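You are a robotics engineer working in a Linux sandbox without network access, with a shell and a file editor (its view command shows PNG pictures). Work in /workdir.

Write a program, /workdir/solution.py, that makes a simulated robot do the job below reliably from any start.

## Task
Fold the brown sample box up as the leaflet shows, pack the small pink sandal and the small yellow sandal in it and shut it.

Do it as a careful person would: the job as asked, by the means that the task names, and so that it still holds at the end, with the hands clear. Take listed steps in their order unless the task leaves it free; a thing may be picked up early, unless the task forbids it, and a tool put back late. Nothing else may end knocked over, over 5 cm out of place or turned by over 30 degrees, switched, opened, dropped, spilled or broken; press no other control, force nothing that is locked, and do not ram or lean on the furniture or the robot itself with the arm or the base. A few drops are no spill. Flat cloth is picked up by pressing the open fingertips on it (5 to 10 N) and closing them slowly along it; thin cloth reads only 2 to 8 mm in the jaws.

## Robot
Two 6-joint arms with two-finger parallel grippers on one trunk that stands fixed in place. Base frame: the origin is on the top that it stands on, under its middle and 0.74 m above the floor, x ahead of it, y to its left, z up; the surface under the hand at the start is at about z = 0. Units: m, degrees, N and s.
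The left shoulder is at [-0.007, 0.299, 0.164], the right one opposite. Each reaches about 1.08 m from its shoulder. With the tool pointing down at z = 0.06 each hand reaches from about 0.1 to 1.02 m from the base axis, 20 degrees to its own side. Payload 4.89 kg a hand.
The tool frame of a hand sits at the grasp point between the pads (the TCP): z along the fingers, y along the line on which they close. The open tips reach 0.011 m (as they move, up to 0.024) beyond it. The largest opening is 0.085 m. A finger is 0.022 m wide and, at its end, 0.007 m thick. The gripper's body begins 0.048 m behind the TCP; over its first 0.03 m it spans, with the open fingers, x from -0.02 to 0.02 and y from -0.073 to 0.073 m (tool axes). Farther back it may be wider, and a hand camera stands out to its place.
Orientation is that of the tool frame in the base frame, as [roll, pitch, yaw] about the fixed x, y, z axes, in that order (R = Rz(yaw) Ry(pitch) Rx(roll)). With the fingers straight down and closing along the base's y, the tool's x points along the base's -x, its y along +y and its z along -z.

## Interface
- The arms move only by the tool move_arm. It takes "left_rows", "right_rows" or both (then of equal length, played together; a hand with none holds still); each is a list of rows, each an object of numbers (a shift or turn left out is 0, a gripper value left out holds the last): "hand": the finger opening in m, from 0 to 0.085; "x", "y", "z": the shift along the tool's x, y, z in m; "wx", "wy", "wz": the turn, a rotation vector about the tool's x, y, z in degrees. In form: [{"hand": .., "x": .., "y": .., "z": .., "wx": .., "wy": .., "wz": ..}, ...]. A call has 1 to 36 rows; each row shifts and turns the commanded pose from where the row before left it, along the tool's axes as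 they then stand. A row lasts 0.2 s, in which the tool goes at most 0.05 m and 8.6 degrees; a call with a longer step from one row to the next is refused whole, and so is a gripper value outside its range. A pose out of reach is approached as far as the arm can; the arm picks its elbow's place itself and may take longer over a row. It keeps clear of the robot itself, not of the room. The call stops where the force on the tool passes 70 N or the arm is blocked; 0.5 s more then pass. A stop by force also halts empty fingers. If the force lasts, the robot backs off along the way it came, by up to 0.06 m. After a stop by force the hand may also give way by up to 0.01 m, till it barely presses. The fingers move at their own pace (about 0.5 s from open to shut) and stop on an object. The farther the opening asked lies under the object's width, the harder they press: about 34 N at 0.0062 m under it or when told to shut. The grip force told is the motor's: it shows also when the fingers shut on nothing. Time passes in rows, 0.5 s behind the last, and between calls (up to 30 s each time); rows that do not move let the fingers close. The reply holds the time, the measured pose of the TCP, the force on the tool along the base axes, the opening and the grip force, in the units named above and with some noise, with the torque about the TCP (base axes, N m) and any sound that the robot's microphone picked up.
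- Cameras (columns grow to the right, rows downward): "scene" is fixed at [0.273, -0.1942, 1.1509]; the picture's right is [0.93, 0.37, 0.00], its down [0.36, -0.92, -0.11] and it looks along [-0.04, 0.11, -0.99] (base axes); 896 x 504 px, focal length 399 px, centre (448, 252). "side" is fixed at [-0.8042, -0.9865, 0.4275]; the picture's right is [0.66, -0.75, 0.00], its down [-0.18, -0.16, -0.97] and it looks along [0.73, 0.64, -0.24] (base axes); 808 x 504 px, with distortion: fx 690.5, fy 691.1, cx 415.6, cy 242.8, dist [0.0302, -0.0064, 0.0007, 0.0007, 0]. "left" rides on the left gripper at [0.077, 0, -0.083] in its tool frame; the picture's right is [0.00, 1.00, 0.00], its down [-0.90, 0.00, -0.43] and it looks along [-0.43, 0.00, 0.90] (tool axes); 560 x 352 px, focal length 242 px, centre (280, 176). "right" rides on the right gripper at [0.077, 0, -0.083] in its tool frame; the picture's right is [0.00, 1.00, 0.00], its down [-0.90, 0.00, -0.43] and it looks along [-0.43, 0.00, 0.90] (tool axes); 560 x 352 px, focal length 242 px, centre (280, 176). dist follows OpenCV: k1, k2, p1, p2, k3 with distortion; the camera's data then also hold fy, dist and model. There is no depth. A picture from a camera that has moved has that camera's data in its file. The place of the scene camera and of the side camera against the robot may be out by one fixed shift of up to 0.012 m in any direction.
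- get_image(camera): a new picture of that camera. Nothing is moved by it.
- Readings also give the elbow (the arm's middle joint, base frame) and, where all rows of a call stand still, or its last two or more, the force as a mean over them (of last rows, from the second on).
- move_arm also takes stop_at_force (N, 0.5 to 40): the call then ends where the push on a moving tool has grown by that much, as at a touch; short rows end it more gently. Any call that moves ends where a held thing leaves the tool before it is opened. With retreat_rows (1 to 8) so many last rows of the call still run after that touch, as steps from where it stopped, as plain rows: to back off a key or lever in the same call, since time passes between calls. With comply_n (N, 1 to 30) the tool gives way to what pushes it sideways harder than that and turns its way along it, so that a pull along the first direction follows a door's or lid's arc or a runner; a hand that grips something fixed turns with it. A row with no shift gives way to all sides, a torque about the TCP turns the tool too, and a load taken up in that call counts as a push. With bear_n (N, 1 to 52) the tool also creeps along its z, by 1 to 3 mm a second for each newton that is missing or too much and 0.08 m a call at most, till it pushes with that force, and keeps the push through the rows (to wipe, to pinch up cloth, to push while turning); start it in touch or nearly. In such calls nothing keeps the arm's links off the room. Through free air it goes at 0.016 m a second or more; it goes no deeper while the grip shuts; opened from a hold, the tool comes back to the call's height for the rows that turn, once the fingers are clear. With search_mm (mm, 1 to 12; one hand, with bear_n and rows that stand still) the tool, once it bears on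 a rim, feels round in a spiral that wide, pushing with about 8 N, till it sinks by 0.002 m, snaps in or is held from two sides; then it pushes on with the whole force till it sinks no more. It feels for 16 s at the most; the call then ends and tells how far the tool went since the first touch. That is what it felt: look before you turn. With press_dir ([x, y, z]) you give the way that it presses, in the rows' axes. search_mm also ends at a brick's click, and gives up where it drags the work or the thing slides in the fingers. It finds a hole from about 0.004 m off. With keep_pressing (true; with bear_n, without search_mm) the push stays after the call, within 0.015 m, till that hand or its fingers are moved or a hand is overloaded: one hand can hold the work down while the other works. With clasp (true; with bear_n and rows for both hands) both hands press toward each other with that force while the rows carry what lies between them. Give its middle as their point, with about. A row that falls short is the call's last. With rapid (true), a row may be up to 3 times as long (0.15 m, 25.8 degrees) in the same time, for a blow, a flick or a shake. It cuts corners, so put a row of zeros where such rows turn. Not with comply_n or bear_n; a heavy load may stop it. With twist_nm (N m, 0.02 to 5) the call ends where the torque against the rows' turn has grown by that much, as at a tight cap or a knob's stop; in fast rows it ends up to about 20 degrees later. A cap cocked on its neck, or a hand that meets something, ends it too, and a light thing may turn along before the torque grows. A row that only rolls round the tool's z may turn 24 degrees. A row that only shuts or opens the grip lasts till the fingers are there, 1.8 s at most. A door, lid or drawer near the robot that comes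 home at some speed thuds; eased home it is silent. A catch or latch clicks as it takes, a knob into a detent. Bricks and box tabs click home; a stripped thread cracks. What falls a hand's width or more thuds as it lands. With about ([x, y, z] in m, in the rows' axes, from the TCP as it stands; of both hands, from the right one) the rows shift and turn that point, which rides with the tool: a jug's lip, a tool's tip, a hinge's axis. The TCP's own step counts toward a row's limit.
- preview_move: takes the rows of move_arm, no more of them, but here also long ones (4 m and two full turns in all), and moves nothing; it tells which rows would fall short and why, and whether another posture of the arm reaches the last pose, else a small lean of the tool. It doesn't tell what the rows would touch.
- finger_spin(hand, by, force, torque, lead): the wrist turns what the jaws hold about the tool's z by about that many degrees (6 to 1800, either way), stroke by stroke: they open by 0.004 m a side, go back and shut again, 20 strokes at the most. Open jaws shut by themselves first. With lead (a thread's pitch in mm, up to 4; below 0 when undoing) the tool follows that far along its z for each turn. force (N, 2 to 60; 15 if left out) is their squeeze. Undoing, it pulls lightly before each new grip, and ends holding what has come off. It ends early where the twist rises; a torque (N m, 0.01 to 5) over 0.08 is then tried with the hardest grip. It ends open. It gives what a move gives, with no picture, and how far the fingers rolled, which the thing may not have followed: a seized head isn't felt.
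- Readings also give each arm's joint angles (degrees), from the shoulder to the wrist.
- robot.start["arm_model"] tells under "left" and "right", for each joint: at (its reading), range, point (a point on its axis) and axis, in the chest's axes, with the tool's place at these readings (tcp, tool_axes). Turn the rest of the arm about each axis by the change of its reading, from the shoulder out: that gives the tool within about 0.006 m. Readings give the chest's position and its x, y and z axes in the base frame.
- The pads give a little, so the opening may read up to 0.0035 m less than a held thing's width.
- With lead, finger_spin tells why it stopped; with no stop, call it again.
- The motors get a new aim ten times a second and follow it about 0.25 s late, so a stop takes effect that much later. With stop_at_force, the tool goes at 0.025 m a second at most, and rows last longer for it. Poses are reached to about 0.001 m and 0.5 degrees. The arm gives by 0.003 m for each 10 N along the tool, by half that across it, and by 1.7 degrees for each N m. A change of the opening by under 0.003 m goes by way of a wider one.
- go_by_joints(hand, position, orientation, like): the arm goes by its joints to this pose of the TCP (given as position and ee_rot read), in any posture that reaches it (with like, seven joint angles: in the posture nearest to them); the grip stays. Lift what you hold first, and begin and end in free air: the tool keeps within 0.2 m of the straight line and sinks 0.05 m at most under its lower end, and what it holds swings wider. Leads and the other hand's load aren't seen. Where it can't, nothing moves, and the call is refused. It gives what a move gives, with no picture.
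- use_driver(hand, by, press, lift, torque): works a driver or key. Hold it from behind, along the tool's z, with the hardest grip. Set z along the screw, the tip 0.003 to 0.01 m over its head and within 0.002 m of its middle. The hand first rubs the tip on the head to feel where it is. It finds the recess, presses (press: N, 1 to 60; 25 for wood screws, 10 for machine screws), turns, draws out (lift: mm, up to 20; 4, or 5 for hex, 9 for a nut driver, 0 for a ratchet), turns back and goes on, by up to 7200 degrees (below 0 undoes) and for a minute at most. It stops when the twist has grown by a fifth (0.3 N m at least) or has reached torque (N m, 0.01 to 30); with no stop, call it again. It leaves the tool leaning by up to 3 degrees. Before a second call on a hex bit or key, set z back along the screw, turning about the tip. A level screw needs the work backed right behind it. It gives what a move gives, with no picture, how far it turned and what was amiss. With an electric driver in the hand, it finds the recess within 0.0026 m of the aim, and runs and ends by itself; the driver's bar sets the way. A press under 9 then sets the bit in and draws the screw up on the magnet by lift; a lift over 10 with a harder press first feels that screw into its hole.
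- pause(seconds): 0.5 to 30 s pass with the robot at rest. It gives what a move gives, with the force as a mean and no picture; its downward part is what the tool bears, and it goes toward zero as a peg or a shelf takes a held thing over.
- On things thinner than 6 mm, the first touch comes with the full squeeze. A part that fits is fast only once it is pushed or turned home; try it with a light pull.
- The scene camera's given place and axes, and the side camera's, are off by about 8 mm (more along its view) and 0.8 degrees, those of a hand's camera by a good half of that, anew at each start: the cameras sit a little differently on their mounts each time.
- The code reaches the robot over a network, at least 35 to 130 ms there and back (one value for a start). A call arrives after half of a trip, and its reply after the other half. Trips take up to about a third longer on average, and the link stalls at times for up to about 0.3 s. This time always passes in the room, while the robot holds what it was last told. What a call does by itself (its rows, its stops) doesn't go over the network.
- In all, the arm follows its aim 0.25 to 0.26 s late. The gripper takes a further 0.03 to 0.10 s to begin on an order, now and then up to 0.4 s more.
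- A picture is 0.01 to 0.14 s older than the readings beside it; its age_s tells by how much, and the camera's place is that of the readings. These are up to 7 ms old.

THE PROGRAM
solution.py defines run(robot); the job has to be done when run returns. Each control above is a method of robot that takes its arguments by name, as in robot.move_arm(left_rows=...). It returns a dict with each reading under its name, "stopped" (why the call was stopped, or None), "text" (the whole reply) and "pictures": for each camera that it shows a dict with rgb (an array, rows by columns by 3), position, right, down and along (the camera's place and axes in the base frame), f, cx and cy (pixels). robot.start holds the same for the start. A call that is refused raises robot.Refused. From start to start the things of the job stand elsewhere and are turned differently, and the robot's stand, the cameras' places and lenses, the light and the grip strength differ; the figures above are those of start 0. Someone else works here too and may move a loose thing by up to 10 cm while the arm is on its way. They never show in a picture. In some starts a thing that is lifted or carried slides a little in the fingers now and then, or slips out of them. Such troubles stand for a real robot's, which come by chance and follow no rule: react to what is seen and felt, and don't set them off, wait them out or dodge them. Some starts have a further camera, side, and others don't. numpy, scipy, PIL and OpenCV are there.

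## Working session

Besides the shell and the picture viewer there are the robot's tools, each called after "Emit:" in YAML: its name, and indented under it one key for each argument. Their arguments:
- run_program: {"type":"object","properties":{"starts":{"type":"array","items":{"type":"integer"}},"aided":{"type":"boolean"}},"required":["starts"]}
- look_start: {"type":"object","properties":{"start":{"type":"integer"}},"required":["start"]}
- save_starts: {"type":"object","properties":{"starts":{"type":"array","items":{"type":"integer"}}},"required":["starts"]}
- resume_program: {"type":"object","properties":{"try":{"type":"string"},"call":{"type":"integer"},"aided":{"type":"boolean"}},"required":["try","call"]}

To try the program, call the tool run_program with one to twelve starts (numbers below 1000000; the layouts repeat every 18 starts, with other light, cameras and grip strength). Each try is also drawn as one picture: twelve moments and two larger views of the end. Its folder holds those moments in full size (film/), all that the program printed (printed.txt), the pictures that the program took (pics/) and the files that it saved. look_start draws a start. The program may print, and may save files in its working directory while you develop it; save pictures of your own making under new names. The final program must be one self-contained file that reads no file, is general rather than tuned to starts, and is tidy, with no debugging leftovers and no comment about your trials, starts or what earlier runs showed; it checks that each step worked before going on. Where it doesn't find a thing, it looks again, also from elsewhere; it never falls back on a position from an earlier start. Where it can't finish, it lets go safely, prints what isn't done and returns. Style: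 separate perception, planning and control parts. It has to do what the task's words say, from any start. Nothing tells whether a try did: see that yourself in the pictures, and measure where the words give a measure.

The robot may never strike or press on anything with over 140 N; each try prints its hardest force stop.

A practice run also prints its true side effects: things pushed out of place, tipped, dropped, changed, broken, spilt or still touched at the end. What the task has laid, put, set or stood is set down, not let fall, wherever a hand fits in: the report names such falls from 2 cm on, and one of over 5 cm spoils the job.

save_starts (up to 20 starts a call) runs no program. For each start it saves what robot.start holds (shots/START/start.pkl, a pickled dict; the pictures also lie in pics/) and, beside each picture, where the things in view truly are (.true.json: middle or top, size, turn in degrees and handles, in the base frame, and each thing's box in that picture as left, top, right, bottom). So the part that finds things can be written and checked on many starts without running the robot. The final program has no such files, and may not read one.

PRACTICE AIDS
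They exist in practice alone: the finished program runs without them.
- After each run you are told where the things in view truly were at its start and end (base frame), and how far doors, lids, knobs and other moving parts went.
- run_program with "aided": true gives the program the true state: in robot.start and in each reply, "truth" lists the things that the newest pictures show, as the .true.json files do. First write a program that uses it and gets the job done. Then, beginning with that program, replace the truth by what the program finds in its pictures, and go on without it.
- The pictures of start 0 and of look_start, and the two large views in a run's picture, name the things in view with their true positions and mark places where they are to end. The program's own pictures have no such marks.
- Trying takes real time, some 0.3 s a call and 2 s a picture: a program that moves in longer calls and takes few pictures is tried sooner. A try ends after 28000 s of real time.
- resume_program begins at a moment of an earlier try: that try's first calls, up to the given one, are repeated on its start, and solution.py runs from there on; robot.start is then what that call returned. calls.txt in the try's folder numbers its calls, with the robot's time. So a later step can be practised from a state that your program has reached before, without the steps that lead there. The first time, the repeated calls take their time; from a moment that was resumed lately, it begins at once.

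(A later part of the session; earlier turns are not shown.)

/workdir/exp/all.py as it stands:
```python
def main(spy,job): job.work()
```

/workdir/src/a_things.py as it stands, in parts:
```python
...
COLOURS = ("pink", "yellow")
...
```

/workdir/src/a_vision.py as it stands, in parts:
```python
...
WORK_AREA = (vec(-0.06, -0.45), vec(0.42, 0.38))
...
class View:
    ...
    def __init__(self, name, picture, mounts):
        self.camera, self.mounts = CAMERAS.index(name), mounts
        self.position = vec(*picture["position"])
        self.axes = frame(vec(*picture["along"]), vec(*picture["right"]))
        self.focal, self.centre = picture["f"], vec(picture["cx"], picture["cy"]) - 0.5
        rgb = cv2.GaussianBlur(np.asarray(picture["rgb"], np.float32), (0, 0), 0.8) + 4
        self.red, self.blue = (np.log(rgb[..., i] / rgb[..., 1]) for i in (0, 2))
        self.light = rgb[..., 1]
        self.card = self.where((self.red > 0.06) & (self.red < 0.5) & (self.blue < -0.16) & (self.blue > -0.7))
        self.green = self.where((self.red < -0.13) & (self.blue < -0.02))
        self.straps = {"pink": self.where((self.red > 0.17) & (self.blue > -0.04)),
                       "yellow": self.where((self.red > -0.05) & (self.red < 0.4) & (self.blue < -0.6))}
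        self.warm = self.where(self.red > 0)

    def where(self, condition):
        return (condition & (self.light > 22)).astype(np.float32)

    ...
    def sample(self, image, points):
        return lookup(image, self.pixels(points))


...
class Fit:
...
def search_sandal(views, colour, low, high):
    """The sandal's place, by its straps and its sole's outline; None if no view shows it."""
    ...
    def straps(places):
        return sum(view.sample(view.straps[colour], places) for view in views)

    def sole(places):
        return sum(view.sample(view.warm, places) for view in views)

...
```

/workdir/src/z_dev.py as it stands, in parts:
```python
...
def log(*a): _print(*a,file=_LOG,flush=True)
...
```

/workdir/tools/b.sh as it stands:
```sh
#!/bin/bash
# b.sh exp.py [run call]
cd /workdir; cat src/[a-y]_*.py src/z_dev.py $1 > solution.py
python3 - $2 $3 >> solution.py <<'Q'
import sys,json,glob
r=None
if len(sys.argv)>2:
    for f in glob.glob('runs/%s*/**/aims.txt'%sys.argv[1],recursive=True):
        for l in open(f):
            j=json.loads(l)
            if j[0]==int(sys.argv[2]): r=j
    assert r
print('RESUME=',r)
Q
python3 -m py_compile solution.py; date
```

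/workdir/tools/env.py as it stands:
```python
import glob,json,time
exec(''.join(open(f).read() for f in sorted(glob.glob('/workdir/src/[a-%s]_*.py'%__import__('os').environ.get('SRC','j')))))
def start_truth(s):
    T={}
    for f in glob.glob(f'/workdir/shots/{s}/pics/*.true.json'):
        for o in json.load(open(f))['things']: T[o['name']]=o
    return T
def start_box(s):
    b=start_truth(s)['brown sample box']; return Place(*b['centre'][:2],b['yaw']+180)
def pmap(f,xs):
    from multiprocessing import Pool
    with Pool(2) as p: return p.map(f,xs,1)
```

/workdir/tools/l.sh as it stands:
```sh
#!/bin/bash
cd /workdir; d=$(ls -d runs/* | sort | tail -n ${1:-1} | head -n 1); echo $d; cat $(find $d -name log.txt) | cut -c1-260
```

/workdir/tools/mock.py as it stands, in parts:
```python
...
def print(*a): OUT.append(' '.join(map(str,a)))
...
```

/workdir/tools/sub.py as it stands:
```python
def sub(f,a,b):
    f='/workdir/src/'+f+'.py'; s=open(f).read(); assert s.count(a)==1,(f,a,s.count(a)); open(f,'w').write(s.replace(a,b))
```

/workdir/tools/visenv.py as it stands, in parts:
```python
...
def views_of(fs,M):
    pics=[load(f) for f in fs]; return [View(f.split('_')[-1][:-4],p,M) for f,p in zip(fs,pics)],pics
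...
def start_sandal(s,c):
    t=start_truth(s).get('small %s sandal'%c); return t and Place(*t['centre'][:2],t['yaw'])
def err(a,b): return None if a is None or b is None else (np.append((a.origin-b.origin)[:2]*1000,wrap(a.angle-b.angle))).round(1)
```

```bash
cd /workdir; cat > tools/s.sh <<'E'
#!/bin/bash
# short log
/workdir/tools/l.sh $1 | python3 -c "
import sys,re
for l in sys.stdin:
    l=l.rstrip()
    if l.startswith('FIT'):
        h,*r=re.split(r' (?=[a-z]+=)',l); bad=[x for x in r if (m:=re.match(r'\w+=(-?\d+)/(-?\d+)',x)) and abs(int(m[1])-int(m[2]))>7]
        print(h,*bad)
    elif l.startswith(' #'):
        if re.search(r'stopped|leant|heard|fell|short|slid|slip|thud| (fold_over|drag|lift_lid|tuck_flap|carry_sandal|let_go|push_lid) ',l) and not re.search(r'fold_over . (13|8) ',l): print(l)
    elif not l.startswith('pair'): print(l)
"
E
chmod +x tools/s.sh; tools/s.sh
```

```text
runs/067_start3
STEP find the box #0 t0 04:01:24 None None
STEP fold the left side up #23 t47 04:02:26 (138,-218,-20.7) [1.5 0.1 0.1]
transfer 0.008 (('left', (180, 0, 0)), '(270,135,-30.0)') 0.0s
sandal yellow (137,56,-21.5) [-1.3 0.5 1.5] (0.015, 0)
 #28 carry_sandal l 5 [-78 255 150] F [ 0  0 -1] w53.5 [-1  0] 0
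 #30 carry_sandal l 5 [ 21 373  44] F [ 0 -1  0] w53.5 [-1  0] 0
 #31 carry_sandal l 3 [ 19 374  24] F [ 0  0 -1] w53.5 [-1  0] 0
sandal yellow (272,135,-30.0) [-1.4 0.4 0.0] (0.015, 0)
FIT #39 t76 (137,-219,-20.7) [0.7 -0.4 0.1] 258 11 [0.3 0.3 0.1]   0.2s
 #50 fold_over r 20 [72 56 37] F [15  3 35] w0.0 [ 0 -1] 0  lbe=-79 lfe=-79 ls=162
FIT #55 t102 (137,-220,-20.7) [0.4 -0.2 0.1] 273 8 [0.3 0.4 0.1] 
STEP fold the right side up #55 t102 04:03:49 (137,-220,-20.7) [0.4 -0.2 0.1]
FIT #60 t113 (140,-221,-20.8) [2.6 0.3 0.0] 240 6 [0.3 0.6 0.1] 
FIT #69 t132 (201,-136,28.3) [0.0 0.0 60.9] 368 7 [0.2 0.2 0.1] 
 #80 fold_over r 20 [-61  57  39] F [-27  -1  39] w0.0 [ 3 -1] 1  rbe=-79 rfe=-79 rs=162
FIT #85 t157 (203,-136,29.1) [0.1 0.7 62.7] 388 7 [0.3 0.2 0.1] 
STEP turn an ear in #85 t157 04:05:20 (203,-136,29.1) [0.1 0.7 62.7]
FIT #90 t171 (204,-137,29.2) [0.9 -0.4 0.2] 307 15 [0.3 0.4 0.1] 
FIT #103 t193 (205,-136,29.2) [0.6 -0.7 0.2] 354 0 [0.3 0.4 0.1] 
STEP turn an ear in #103 t193 04:06:19 (205,-136,29.2) [0.6 -0.7 0.2]
FIT #109 t211 (205,-137,29.0) [0.8 -1.2 -0.0] 249 15 [0.4 0.5 0.1] 
FIT #122 t237 (206,-136,29.2) [1.0 0.1 0.2] 282 4 [0.4 0.5 0.1] 
STEP turn an ear in #122 t237 04:07:35 (206,-136,29.2) [1.0 0.1 0.2]
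FIT #126 t244 (206,-137,29.2) [0.8 -0.6 0.3] 298 13 [0.4 0.6 0.1] 
FIT #139 t266 (207,-138,29.4) [1.5 0.0 0.4] 355 3 [0.2 0.3 0.1] 
STEP turn an ear in #139 t266 04:08:29 (207,-138,29.4) [1.5 0.0 0.4]
FIT #143 t271 (207,-139,29.3) [1.1 -0.6 0.2] 308 7 [0.3 0.5 0.1] 
FIT #152 t290 (161,-127,-3.9) [1.0 0.6 0.0] 245 6 [0.4 0.5 0.1] 
FIT #165 t316 (164,-128,-4.1) [0.6 -0.2 -0.0] 336 5 [0.2 0.4 0.1] 
STEP roll the front wall in #165 t316 04:09:59 (164,-128,-4.1) [0.6 -0.2 -0.0]
FIT #170 t328 (164,-128,-4.1) [0.6 0.2 0.2] 293 9 [0.2 0.4 0.1] 
 #192 press_tabs r 1 [94 81 82] F [-4 -8 49] w0.1 [ 1 -2] 1 1 iw=99 wt=81 heard: click, click
sandal pink (160,155,-177.5) [59.5 -6.8 -169.5] (0.015, 0)
FIT #199 t374 (166,-131,-3.4) [1.2 -0.8 1.2] 261 2 [0.3 0.3 0.1] 
STEP fold the left wing #199 t374 04:11:45 (166,-131,-3.4) [1.2 -0.8 1.2]
FIT #204 t383 (165,-130,-3.2) [-0.1 -0.0 1.2] 260 5 [0.3 0.7 0.1] 
FIT #213 t397 (162,-191,45.4) [-0.3 -1.3 0.1] 285 8 [0.5 0.5 0.1] 
 #224 fold_over l 20 [  59 -221   31] F [ 5  0 15] w0.0 [-4  0] 1  llw=172
FIT #229 t422 (160,-196,45.9) [-0.7 -1.5 0.2] 281 13 [0.4 0.4 0.1] 
STEP fold the flap #229 t422 04:13:07 (160,-196,45.9) [-0.7 -1.5 0.2]
FIT #234 t429 (160,-194,45.8) [0.1 -0.7 0.1] 286 0 [0.3 0.3 0.1] 
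 #246 fold_over r 12 [   2 -298   55] F [-2 -3  0] w0.1 [ 0 -1] 0  lf=122
FIT #251 t453 (160,-195,45.7) [-0.1 -0.6 0.1] 278 0 [0.5 0.5 0.1] 
STEP fold the right wing #251 t453 04:13:51 (160,-195,45.7) [-0.1 -0.6 0.1]
FIT #255 t459 (160,-194,45.6) [-0.3 0.4 -0.0] 247 2 [0.6 0.6 0.1] 
FIT #264 t473 (154,-194,64.7) [-0.3 -0.4 0.1] 253 0 [0.6 0.4 0.1] 
 #276 fold_over r 20 [ -61 -269   31] F [-3  6 21] w0.1 [-1 -1] 0  rlw=172
FIT #281 t500 (154,-196,65.4) [0.3 0.2 -0.1] 267 1 [0.6 0.5 0.1] 
STEP raise the back wall #281 t500 04:14:52 (154,-196,65.4) [0.3 0.2 -0.1]
FIT #285 t504 (153,-196,65.5) [0.2 0.6 0.0] 276 0 [1.  0.5 0.1] 
FIT #294 t521 (191,-130,37.1) [0.7 -0.3 0.1] 286 1 [0.5 0.5 0.1] 
 #298 lift_lid r 2 [  96 -246   35] F [0 0 1] w39.9 [0 0] 0
 #300 lift_lid r 35 [ 96 -58 165] F [ 2 -3 12] w3.2 [ 0 -1] 0  bw=90
 #301 lift_lid r 6 [  94 -175  139] F [1 3 2] w2.9 [ 0 -1] 0  bw=37 lid=15
 #302 lift_lid r 5 [  93 -177  196] F [0 1 0] w39.9 [ 0 -1] 0  bw=35
FIT #306 t541 (191,-131,36.8) [0.0 -0.6 -0.2] 283 3 [0.5 0.3 0.1] 
STEP pack the pink sandal #306 t541 04:15:52 (191,-131,36.8) [0.0 -0.6 -0.2]
FIT #309 t541 (191,-131,36.8) [0.0 -0.5 -0.2] 283 2 [0.5 0.3 0.1] 
transfer 0.003 (('left', (0, 0, 0)), '(219,-113,126.8)') 0.0s
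sandal pink (104,171,-8.5) [1.8 1.3 -0.5] (0.015, 0)
 #314 carry_sandal l 5 [128 275 147] F [-1  0 -1] w53.2 [0 1] 0
 #316 carry_sandal l 5 [34 20 48] F [1 0 0] w53.2 [0 1] 0
 #317 carry_sandal l 3 [33 21 28] F [0 0 0] w53.2 [0 1] 0
sandal pink (185,-67,-59.0) [58.4 -1.2 173.0] (0.018, 0)
FIT #323 t561 (191,-131,36.8) [-0.0 -0.0 -0.2] 313 6 [0.4 0.3 0.1] 
STEP pack the yellow sandal #323 t561 04:16:17 (191,-131,36.8) [-0.0 -0.0 -0.2]
FIT #326 t561 (191,-131,36.8) [-0.0 -0.0 -0.2] 314 6 [0.4 0.3 0.1] 
transfer 0.003 (('right', (180, 0, 0)), '(166,-152,-53.2)') 0.0s
sandal yellow (273,135,-30.0) [-0.5 0.9 0.0] (0.015, 0)
 #332 carry_sandal r 5 [234 142 147] F [ 0 -1  0] w53.1 [0 0] 0
 #334 carry_sandal r 5 [-32 -27  47] F [1 0 0] w53.1 [0 0] 0
 #335 carry_sandal r 3 [-31 -25  28] F [0 1 0] w53.1 [0 0] 0
sandal yellow (204,-196,128.5) [58.4 1.0 -179.5] (0.018, 0)
FIT #341 t582 (192,-131,36.6) [0.4 -0.9 -0.4] 227 1 [0.5 0.6 0.2] 
STEP shut the lid #341 t582 04:16:45 (192,-131,36.6) [0.4 -0.9 -0.4]
FIT #346 t591 (191,-131,36.5) [-0.1 0.1 -0.5] 298 1 [0.4 0.4 0.2] 
 #350 push_lid r 22 [ 23 -30 156] F [0 0 2] w0.1 [0 0] -1  bw=90 lf=63 lid=43
 #351 push_lid r 8 [ 23 -58 123] F [ 0 -1  1] w85.0 [0 0] -1  lid=42
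 #352 push_lid r 7 [ 24 -62  76] F [ 0 -2  1] w85.9 [-1  1] -1  lf=62 lid=64
 #355 tuck_flap l 2 [ 24 136  90] F [ 0 -1  0] w0.0 [0 1] -1
 #356 tuck_flap l 9 [25 89 89] F [0 3 0] w0.0 [0 1] -1  lf=97 lid=62
 #357 tuck_flap r 6 [ 25 -61  60] F [ 0 -1  4] w85.1 [1 1] -1  bw=88 lid=80
 #358 tuck_flap l 4 [ 25 137 139] F [ 0 -1  0] w0.0 [1 1] -1  lf=95
 #359 tuck_flap r 9 [ 25 -62  42] F [-2  2  2] w85.1 [ 1 -1] -1  lbe=90 lf=86 lid=94 rbe=90 rlw=92
 #360 tuck_flap r 4 [ 24 -67 146] F [1 0 0] w85.1 [ 1 -1] -1
FIT #364 t624 (192,-132,36.3) [-0.6 -1.4 0.3] 294 0 [0.6 0.5 0.2] 
END #364 t624 04:18:02 bw=88 fw=90 iw=98 lbe=90 lf=86 lfe=90 lid=94 llw=91 ls=90 rbe=90 rfe=90 rlw=92 rs=90 wt=82
```

View /workdir/runs/067_start3/film.png

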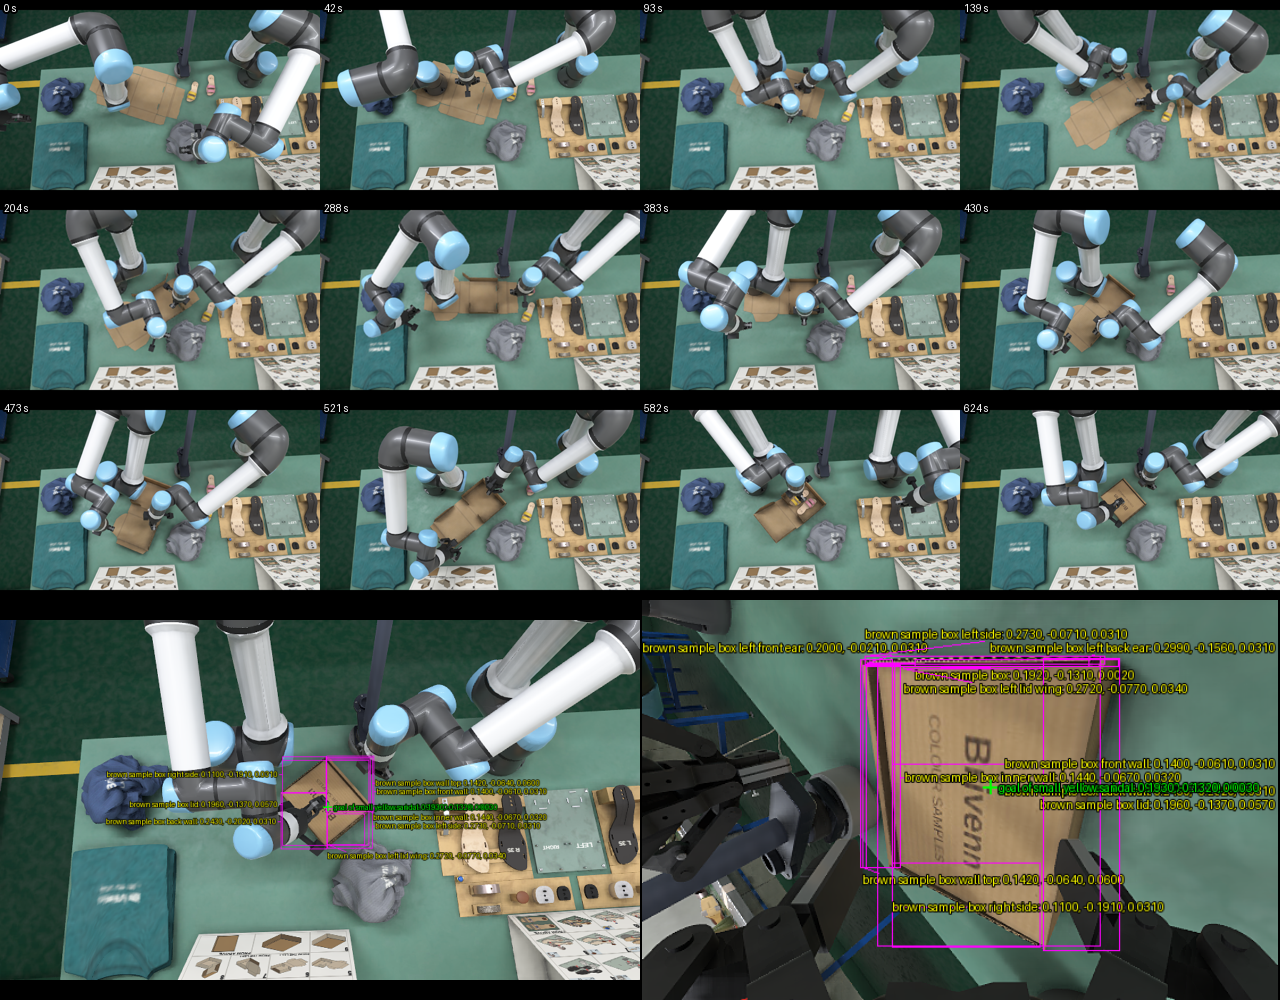

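```bash
cd /workdir; tools/l.sh | grep -A32 "STEP raise the back" | cut -c1-230; tools/l.sh | tail -3;  ls runs/067_start3/pics | tail -40 | grep png | tr '\n' ' '
```

```text
STEP raise the back wall #281 t500 04:14:52 (154,-196,65.4) [0.3 0.2 -0.1]
pair 0.007 ('right', 2, 103) 0.7s
 #282 reach l 10 [118   2 110] F [ 1 -1 -1] w70.2 [0 0] 0  
FIT #285 t504 (153,-196,65.5) [0.2 0.6 0.0] 276 0 [1.  0.5 0.1]  fw=91/90 wt=85/81 iw=95/98 lf=59/62 ls=92/90 llw=94/93 lfe=91/90 lbe=96/94 rs=90/89 rlw=93/93 rfe=91/90 rbe=94/92 0.1s
 #286 carry l 2 [118  -3  51] F [ 0  0 -1] w70.2 [ 0 -1] 0  
 #287 carry l 5 [103  -1  52] F [-1  0  1] w2.6 [2 0] 0  
 #288 carry l 6 [102  -1  52] F [1 1 2] w2.6 [ 1 -1] 0  
 #289 carry l 6 [118   0 123] F [1 0 0] w70.1 [0 0] 0  
pair 0.007 ('right', 2, 103) 0.9s
 #290 reach r 7 [  98 -280   82] F [ 0  0 -1] w39.9 [0 0] 0  
 #291 reach l 24 [-6 49 98] F [1 1 0] w0.0 [0 0] 0  
FIT #294 t521 (191,-130,37.1) [0.7 -0.3 0.1] 286 1 [0.5 0.5 0.1]  fw=91/90 wt=85/81 iw=95/98 lf=60/62 ls=90/90 llw=94/93 lfe=91/90 lbe=95/94 rs=90/89 rlw=93/93 rfe=91/90 rbe=94/92 0.1s
 #295 pin l 2 [-2  6 32] F [0 1 1] w0.0 [-1  0] 0  
 #296 pin l 3 [-1  5 29] F [ 0  5 16] w0.0 [0 0] 0  
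 #297 pin l 2 [-1  5 28] F [ 3 10 34] w0.0 [0 0] 0  
 #298 lift_lid r 2 [  96 -246   35] F [0 0 1] w39.9 [0 0] 0  
 #299 pinch r 4 [  96 -247   36] F [ 2 -1  0] w3.1 [0 0] 0  llw=91
 #300 lift_lid r 35 [ 96 -58 165] F [ 2 -3 12] w3.2 [ 0 -1] 0  bw=90
 #301 lift_lid r 6 [  94 -175  139] F [1 3 2] w2.9 [ 0 -1] 0  bw=37 lid=15
 #302 lift_lid r 5 [  93 -177  196] F [0 1 0] w39.9 [ 0 -1] 0  bw=35
 #303 unpin l 4 [-6 41 98] F [1 0 0] w0.0 [ 0 -1] 0  
FIT #306 t541 (191,-131,36.8) [0.0 -0.6 -0.2] 283 3 [0.5 0.3 0.1]  fw=90/90 wt=85/81 iw=95/98 bw=32/35 lid=3/-0 lf=60/62 ls=89/90 llw=94/91 lfe=91/90 lbe=95/94 rs=91/89 rlw=92/93 rfe=91/90 rbe=94/92 0.3s
STEP pack the pink sandal #306 t541 04:15:52 (191,-131,36.8) [0.0 -0.6 -0.2]
FIT #309 t541 (191,-131,36.8) [0.0 -0.5 -0.2] 283 2 [0.5 0.3 0.1]  fw=90/90 wt=85/81 iw=95/98 bw=32/35 lid=3/-0 lf=60/62 ls=90/90 llw=94/91 lfe=91/90 lbe=95/94 rs=90/89 rlw=92/93 rfe=91/90 rbe=95/92 0.1s
transfer 0.003 (('left', (0, 0, 0)), '(219,-113,126.8)') 0.0s
 #310 reach l 8 [123 274 150] F [0 0 0] w72.1 [0 1] 0  
sandal pink (104,171,-8.5) [1.8 1.3 -0.5] (0.015, 0)
 #312 move_sandal l 6 [127 278  25] F [1 1 0] w72.1 [0 1] 0  
 #313 move_sandal l 4 [127 278  25] F [0 1 4] w53.2 [0 1] 0  
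 #314 carry_sandal l 5 [128 275 147] F [-1  0 -1] w53.2 [0 1] 0  
 #315 reach l 18 [ 34  17 150] F [ 0 -1 -1] w53.2 [0 1] 0  
 #316 carry_sandal l 5 [34 20 48] F [1 0 0] w53.2 [0 1] 0  
 #317 carry_sandal l 3 [33 21 28] F [0 0 0] w53.2 [0 1] 0  
 #360 tuck_flap r 4 [ 24 -67 146] F [1 0 0] w85.1 [ 1 -1] -1  
FIT #364 t624 (192,-132,36.3) [-0.6 -1.4 0.3] 294 0 [0.6 0.5 0.2]  fw=89/90 wt=86/82 iw=95/98 bw=87/88 lid=92/94 lf=88/86 ls=89/90 llw=93/91 lfe=91/90 lbe=95/90 rs=91/90 rlw=94/92 rfe=91/90 rbe=94/90 0.6s
END #364 t624 04:18:02 bw=88 fw=90 iw=98 lbe=90 lf=86 lfe=90 lid=94 llw=91 ls=90 rbe=90 rfe=90 rlw=92 rs=90 wt=82
341_right.png 343_left.png 352_left.png 353_scene.png 354_left.png 355_right.png 356_scene.png 357_left.png 358_right.png 361_right.png 370_right.png 371_scene.png 372_left.png 373_right.png 376_scene.png 377_left.png 378_right.png 395_scene.png 396_left.png 397_right.png 
```

```bash
cd /workdir; cat tools/visenv.py; cat > tools/t4.py <<'E'
exec(open('/workdir/tools/env.py').read())
from PIL import Image
ims=[]
for f in ('067_start3/pics/352_left','067_start3/pics/370_right','067_start3/pics/353_scene','066_start0/pics/391_left'):
    im=np.array(Image.open('runs/'+f+'.png').convert('RGB'))
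    if im.shape[1]>600: im=cv2.resize(im[150:326,400:680],(560,352))
    rgb=cv2.GaussianBlur(im.astype(np.float32),(0,0),0.8)+4
    red,blue=(np.log(rgb[...,i]/rgb[...,1]) for i in (0,2))
    card=(red>0.06)&(red<0.5)&(blue<-0.16)&(blue>-0.7)
    pale=(red>0)&(blue>-0.22)
    ims.append(np.hstack([im,np.dstack([card*255,pale*255,0*red]).astype(np.uint8),np.dstack([np.clip((blue+0.6)*400,0,255)]*3).astype(np.uint8)]))
Image.fromarray(np.vstack(ims)).resize((1260,1056)).save('v/a.png')
E
python3 tools/t4.py
```

```text
import os; os.environ['OPENBLAS_NUM_THREADS']='1'
exec(open('/workdir/tools/env.py').read())
import pickle,sys
np.set_printoptions(suppress=True,linewidth=200,precision=2)
def load(f):
    p=json.load(open(f[:-4]+'.json')); p['rgb']=cv2.imread(f)[...,::-1]; return p
def views_of(fs,M):
    pics=[load(f) for f in fs]; return [View(f.split('_')[-1][:-4],p,M) for f,p in zip(fs,pics)],pics
def draw(fit,pics,out,cols=3,sc=1.0):
    ims=[]
    for v,p in zip(fit.views,pics):
        im=cv2.resize(np.ascontiguousarray(p['rgb'][...,::-1]),None,fx=2,fy=2,interpolation=cv2.INTER_CUBIC)
        pa,sp,px,n=outline(v,fit.frames(fit.state))
        if len(px):
            o=card_edges(v,px,n,3)
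            for q,e in zip(px,o): cv2.circle(im,tuple(np.rint(q*2+0.5).astype(int)),2,(255,0,0) if np.isnan(e) else (255,255,255) if abs(e)<0.7 else (0,0,255),-1)
            if v.camera==0:
                c=np.clip(px.mean(0)*2-(560,352),0,(1792-1120,1008-704)).astype(int); im=im[c[1]:c[1]+704,c[0]:c[0]+1120]
        ims.append(cv2.resize(im[:704,:1120],None,fx=sc/2,fy=sc/2,interpolation=cv2.INTER_AREA))
    while len(ims)%cols: ims.append(0*ims[0])
    cv2.imwrite(out,np.vstack([np.hstack(ims[i:i+cols]) for i in range(0,len(ims),cols)]))
def start_sandal(s,c):
    t=start_truth(s).get('small %s sandal'%c); return t and Place(*t['centre'][:2],t['yaw'])
def err(a,b): return None if a is None or b is None else (np.append((a.origin-b.origin)[:2]*1000,wrap(a.angle-b.angle))).round(1)
```

View /workdir/v/a.png

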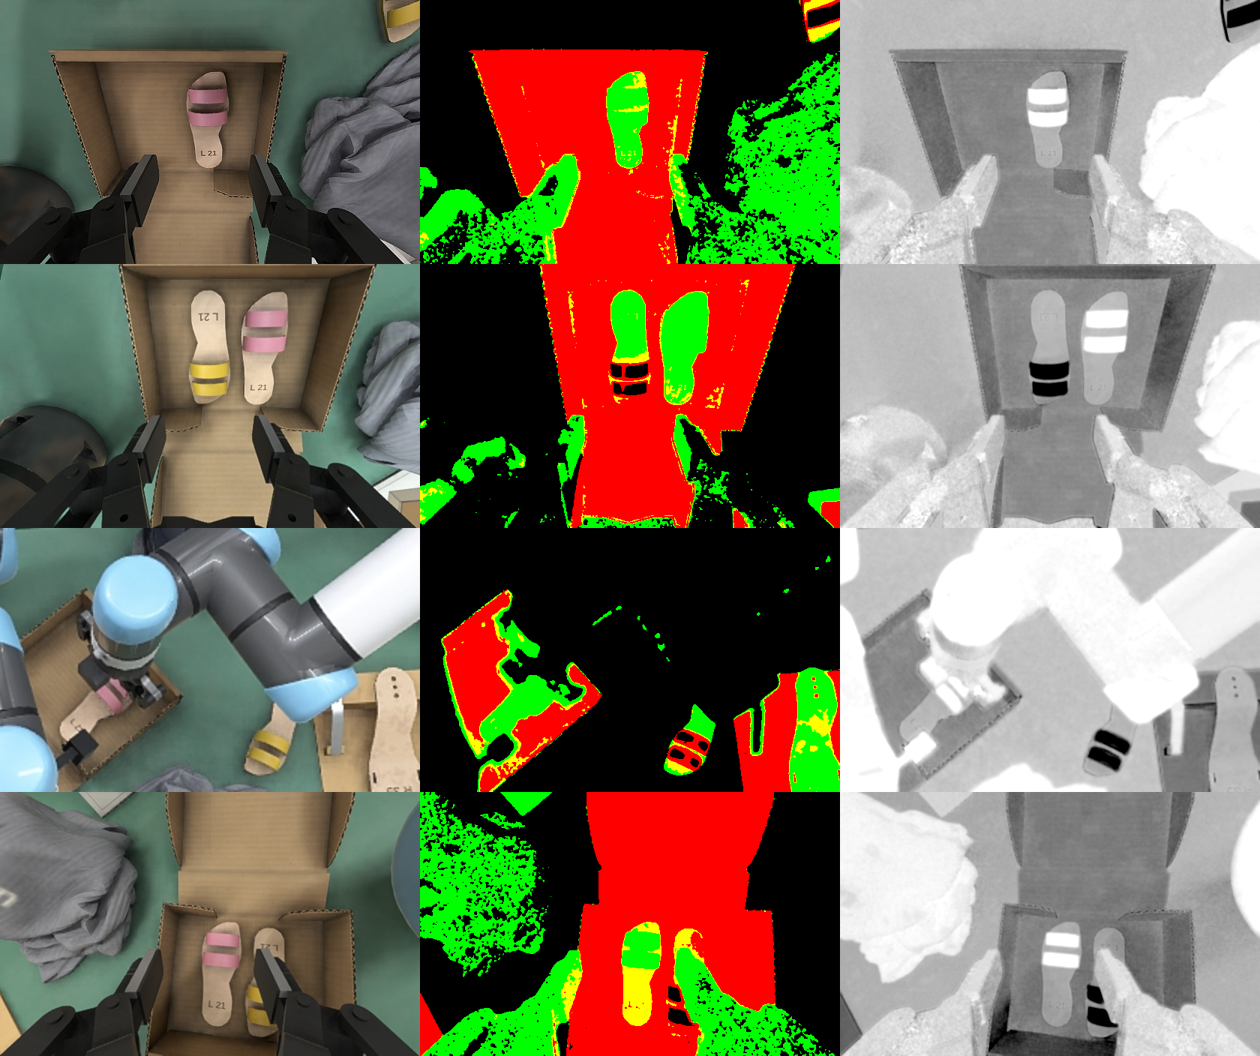

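```bash
cd /workdir; python3 - <<'E'
exec(open('tools/sub.py').read())
sub('a_vision','''        self.warm = self.where(self.red > 0)''','''        self.pale = np.maximum(self.where(self.red > 0) * np.clip(4 * self.blue + 1.7, 0.1, 1), self.straps["yellow"])''')
sub('a_vision','view.sample(view.warm, places)','view.sample(view.pale, places)')
E
cat > tools/t5.py <<'E'
exec(open('/workdir/tools/visenv.py').read())
def one(f):
    tf=f[:-4]+'.true.json'
    V,_=views_of([f],np.zeros((3,7))); out=[]
    for c in COLOURS:
        r=search_sandal(V,c,*WORK_AREA); out.append((c,r and (r.origin[:2]*1000).round(),r and round(r.angle)))
    return f,out
for f in ('067_start3/pics/352_left','067_start3/pics/370_right','067_start3/pics/353_scene','066_start0/pics/391_left','067_start3/pics/354_left','067_start3/pics/372_left'): print(one('runs/'+f+'.png'))
def st(s):
    V,_=views_of(glob.glob(f'shots/{s}/pics/*scene.png'),np.zeros((3,7)))
    return s,[err(search_sandal(V,c,*WORK_AREA),start_sandal(s,c)) for c in COLOURS]
for r in pmap(st,range(18)): print(r)
E
python3 tools/t5.py; ls runs/067_start3/pics | grep -c true; grep -n "get_image" runs/067_start3/calls.txt | sed -n '55,66p'
```

```text
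('runs/067_start3/pics/352_left.png', [('pink', array([ 214., -114.]), 127), ('yellow', None, None)])
('runs/067_start3/pics/370_right.png', [('pink', array([ 219., -114.]), 128), ('yellow', array([ 166., -149.]), -53)])
('runs/067_start3/pics/353_scene.png', [('pink', array([ 208., -114.]), 132), ('yellow', array([258., 134.]), -30)])
('runs/066_start0/pics/391_left.png', [('pink', array([ 194., -100.]), -47), ('yellow', array([ 142., -139.]), 131)])
('runs/067_start3/pics/354_left.png', [('pink', array([ 214., -114.]), 127), ('yellow', None, None)])
('runs/067_start3/pics/372_left.png', [('pink', None, None), ('yellow', None, None)])
(0, [array([10. ,  2. , -0.5]), array([10. ,  8. ,  0.5])])
(1, [array([-4., 12.,  0.]), array([-2. , 13. ,  0.5])])
(2, [array([ 0. , -3. , -0.5]), array([ 2., -5.,  3.])])
(3, [array([-15. ,  -0. ,  -0.5]), array([-14.,  -1.,   0.])])
(4, [array([ 5. , 10. ,  0.5]), array([ 6. , 12. ,  2.5])])
(5, [array([-9., -1.,  1.]), array([-8.,  0.,  4.])])
(6, [array([-12. ,  20. ,  -1.5]), array([-17. ,  19. ,  -3.5])])
(7, [array([ -2. , -17. ,   0.5]), array([  1., -15.,   1.])])
(8, [array([15. ,  4. ,  0.5]), array([14. ,  3. , -1.5])])
(9, [array([12. , -9. ,  0.5]), array([12., -9., -1.])])
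(10, [array([-1. , -4. ,  0.5]), array([-3. , -4. , -1.5])])
(11, [array([ 5., -4.,  1.]), array([ 6., -1.,  1.])])
(12, [array([-6.,  6.,  1.]), array([-4. ,  5. , -0.5])])
(13, [array([11., -2.,  0.]), array([ 9. , -1. , -1.5])])
(14, [None, array([-27. ,  -3. ,  -0.5])])
(15, [array([-14.,   7.,   1.]), array([-15. ,   3. ,   0.5])])
(16, [array([18.,  0., -4.]), array([21., -1.,  1.])])
(17, [array([-19. ,  -9. ,   2.5]), array([-16. , -10. ,  -0.5])])
0
163:163 316.2 s get_image
164:164 316.4 s get_image
165:165 316.5 s get_image
168:168 328.1 s get_image
169:169 328.3 s get_image
170:170 328.4 s get_image
197:197 374.3 s get_image
198:198 374.5 s get_image
199:199 374.7 s get_image
202:202 383.4 s get_image
203:203 383.6 s get_image
204:204 383.8 s get_image
```

```bash
cd /workdir; tools/b.sh exp/all.py
```

```text
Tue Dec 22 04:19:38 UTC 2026
```

Emit:
run_program:
  starts: [24,30]
  aided: true

```text
start 24: the program ran to its end; ended at 1035 s after 680 calls; force stops 2, the hardest at 70 N; side effects: work shirt was pushed out of place; picture: runs/068_start24/film.png
truly, at the start (base frame, m): brown sample box middle [0.142, -0.188, 0.002], turned -92.0 degrees; small pink sandal middle [0.073, 0.209, 0.015], turned -63.0 degrees; brown sample box inside top [0.144, -0.188, 0.003], turned -92.0 degrees; small yellow sandal middle [0.262, 0.076, 0.015], turned -1.0 degrees; grey t-shirt middle [0.43, -0.019, 0.048]; brown sample box left lid wing middle [0.376, -0.075, 0.003], turned to 0.0 degrees (shut 90.0, open 0.0); jewel stud middle [0.438, 0.234, 0.022], turned 0.0 degrees; box leaflet middle [0.627, -0.326, 0.133], turned -95.0 degrees; brown sample box lid flap middle [0.474, -0.198, 0.005], turned to -0.0 degrees (shut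 90.0, open 0.0); low glitter strap middle [0.524, 0.302, 0.025], turned 0.0 degrees; tall silver strap middle [0.47, 0.302, 0.034], turned 0.0 degrees; folded teal t-shirt middle [0.467, -0.724, 0.029], turned -89.0 degrees; folded teal t-shirt middle [0.484, -0.719, 0.009], turned -91.0 degrees; brown sample box lid middle [0.368, -0.195, 0.003], turned to 0.3 degrees (shut 90.0, open 0.0); brown sample box left back ear middle [0.259, -0.061, 0.002], turned to -0.0 degrees (shut 90.0, open 0.0); bent shank middle [0.257, 0.212, 0.035], turned 0.0 degrees
truly, at the end (base frame, m): brown sample box middle [0.272, -0.038, 0.006], turned -101.0 degrees; small pink sandal middle [0.093, 0.256, 0.015], turned -61.0 degrees; brown sample box inside top [0.273, -0.039, 0.008], turned -101.0 degrees; small yellow sandal middle [0.365, 0.127, 0.022], turned -161.0 degrees; brown sample box right lid wing middle [0.471, -0.177, 0.053], turned to 90.9 degrees (shut 90.0, open 0.0); brown sample box right back ear middle [0.341, -0.127, 0.032], turned to 87.3 degrees (shut 90.0, open 0.0); box leaflet middle [0.634, -0.328, 0.133], turned -96.0 degrees; brown sample box lid middle [0.491, -0.082, 0.033], turned to 0.5 degrees (shut 90.0, open 0.0); brown sample box lid flap middle [0.58, -0.101, 0.072], turned to 49.6 degrees (shut 90.0, open 0.0); brown sample box right side middle [0.252, -0.139, 0.032], turned to 88.9 degrees (shut 90.0, open 0.0); brown sample box back wall middle [0.385, -0.06, 0.011], turned to 12.6 degrees (shut 90.0, open 0.0); brown sample box wall top middle [0.19, -0.024, 0.066], turned to 79.1 degrees (shut 90.0, open 0.0); brown sample box inner wall middle [0.194, -0.024, 0.038], turned to 100.1 degrees (shut 90.0, open 0.0); brown sample box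 front wall middle [0.187, -0.023, 0.037], turned to 89.6 degrees (shut 90.0, open 0.0); brown sample box right front ear middle [0.176, -0.095, 0.035], turned to 89.6 degrees (shut 90.0, open 0.0); brown sample box left side middle [0.291, 0.061, 0.039], turned to 88.6 degrees (shut 90.0, open 0.0)
truly, parts that move: brown sample box left lid wing turns from 90 (shut) to 0 (open) degrees: 0 at the start, -6.2 to 3.6 on the way, -1.3 at the end; brown sample box lid flap turns from 90 (shut) to 0 (open) degrees: -0 at the start, -0 to 124.6 on the way, 49.6 at the end; brown sample box lid turns from 90 (shut) to 0 (open) degrees: 0.3 at the start, -4.8 to 16.2 on the way, 0.5 at the end; brown sample box left back ear turns from 90 (shut) to 0 (open) degrees: -0 at the start, -78.9 to 159.4 on the way, 92.2 at the end; brown sample box front wall turns from 90 (shut) to 0 (open) degrees: -0 at the start, -1.7 to 90.5 on the way, 89.6 at the end; brown sample box wall top turns from 90 (shut) to 0 (open) degrees: 0 at the start, -0.6 to 80.3 on the way, 79.1 at the end; brown sample box left side turns from 90 (shut) to 0 (open) degrees: -0 at the start, -0 to 162 on the way, 88.6 at the end; brown sample box right side turns from 90 (shut) to 0 (open) degrees: -0 at the start, -0 to 162.2 on the way, 88.9 at the end
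Trouble with the step 'turn an ear in': the right hand was stopped (stopped in row 3 (right hand): the force on the tool passed its limit at 70 N (the readings are from after the stop); the commanded pose is now the measured one)
Trouble with the step 'turn an ear in': the jaws missed the ear
Trouble with the step 'turn an ear in': the box isn't where it was
Trouble with the step 'turn an ear in': the box isn't where it was
Trouble with the step 'turn an ear in': the box isn't where it was
Trouble with the step 'turn an ear in': the box isn't where it was
Trouble with the step 'turn an ear in': the box isn't where it was
Trouble with the step 'fold the left wing': the fingertips don't catch the panel's edge
Trouble with the step 'raise the back wall': the box isn't where it was
Trouble with the step 'raise the back wall': the box isn't seen
Trouble with the step 'raise the back wall': the box isn't where it was
Trouble with the step 'raise the back wall': the box isn't where it was

start 30: the program ran to its end; ended at 397 s after 223 calls; force stops 1, the hardest at 71 N; side effects: none; picture: runs/068_start30/film.png
truly, at the start (base frame, m): brown sample box middle [0.148, -0.155, 0.002], turned -176.0 degrees; small pink sandal middle [0.216, 0.194, 0.015], turned 172.0 degrees; brown sample box inside top [0.148, -0.157, 0.003], turned -176.0 degrees; small yellow sandal middle [0.211, 0.113, 0.015], turned 2.0 degrees; box leaflet middle [0.638, -0.274, 0.133], turned -90.0 degrees; grey t-shirt middle [0.43, 0.031, 0.047]; low glitter strap middle [0.524, 0.352, 0.025], turned 0.0 degrees; jewel stud middle [0.438, 0.284, 0.022], turned 0.0 degrees; tall silver strap middle [0.47, 0.352, 0.034], turned 0.0 degrees; padded heel pin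 middle [0.498, 0.436, 0.033], turned 0.0 degrees; folded teal t-shirt middle [0.467, -0.674, 0.029], turned -89.0 degrees; folded teal t-shirt middle [0.484, -0.669, 0.009], turned -91.0 degrees; right footbed middle [0.311, 0.344, 0.033], turned 0.0 degrees; bent shank middle [0.258, 0.262, 0.035], turned 0.0 degrees
truly, at the end (base frame, m): brown sample box middle [0.162, -0.139, 0.002], turned 176.0 degrees; small pink sandal middle [0.216, 0.194, 0.015], turned 172.0 degrees; brown sample box inside top [0.162, -0.141, 0.003], turned 176.0 degrees; small yellow sandal middle [0.146, 0.134, 0.015], turned 2.0 degrees; bent shank middle [0.258, 0.262, 0.035], turned 0.0 degrees; brown sample box inner wall middle [0.17, -0.019, 0.079], turned to 53.8 degrees (shut 90.0, open 0.0); right footbed middle [0.311, 0.344, 0.033], turned 0.0 degrees; brown sample box wall top middle [0.171, -0.013, 0.049], turned to 2.3 degrees (shut 90.0, open 0.0); brown sample box right front ear middle [0.091, -0.049, 0.035], turned to 88.0 degrees (shut 90.0, open 0.0); brown sample box left front ear middle [0.244, -0.06, 0.034], turned to 87.5 degrees (shut 90.0, open 0.0); jewel stud middle [0.438, 0.284, 0.022], turned 0.0 degrees; brown sample box right side middle [0.056, -0.131, 0.03], turned to 80.7 degrees (shut 90.0, open 0.0); brown sample box left side middle [0.267, -0.146, 0.03], turned to 82.3 degrees (shut 90.0, open 0.0); brown sample box front wall middle [0.169, -0.034, 0.024], turned to 50.0 degrees (shut 90.0, open 0.0); tall silver strap middle [0.47, 0.352, 0.034], turned 0.0 degrees; brown sample box right back ear middle [0.079, -0.214, 0.035], turned to 94.2 degrees (shut 90.0, open 0.0)
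truly, parts that move: brown sample box inner wall turns from 90 (shut) to 0 (open) degrees: -0 at the start, -0 to 101.7 on the way, 53.8 at the end; brown sample box front wall turns from 90 (shut) to 0 (open) degrees: -0 at the start, -4.9 to 92.7 on the way, 50 at the end; brown sample box left side turns from 90 (shut) to 0 (open) degrees: 0 at the start, 0 to 161.7 on the way, 82.3 at the end; brown sample box wall top turns from 90 (shut) to 0 (open) degrees: -0 at the start, -0.6 to 12.6 on the way, 2.3 at the end; brown sample box left front ear turns from 90 (shut) to 0 (open) degrees: -0 at the start, -78.8 to 158.8 on the way, 87.5 at the end; brown sample box back wall turns from 90 (shut) to 0 (open) degrees: -0 at the start, -5.2 to 19.4 on the way, 8 at the end; brown sample box right side turns from 90 (shut) to 0 (open) degrees: 0 at the start, 0 to 162.2 on the way, 80.7 at the end; brown sample box right front ear turns from 90 (shut) to 0 (open) degrees: -0 at the start, -78.8 to 159.9 on the way, 88 at the end
Trouble with the step 'fold the left side up': the yellow sandal slipped from the jaws
Trouble with the step 'roll the front wall in': the left hand was stopped (stopped in row 19 (left hand): the force on the tool passed its limit at 71 N (the readings are from after the stop); the commanded pose is now the measured one)
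```

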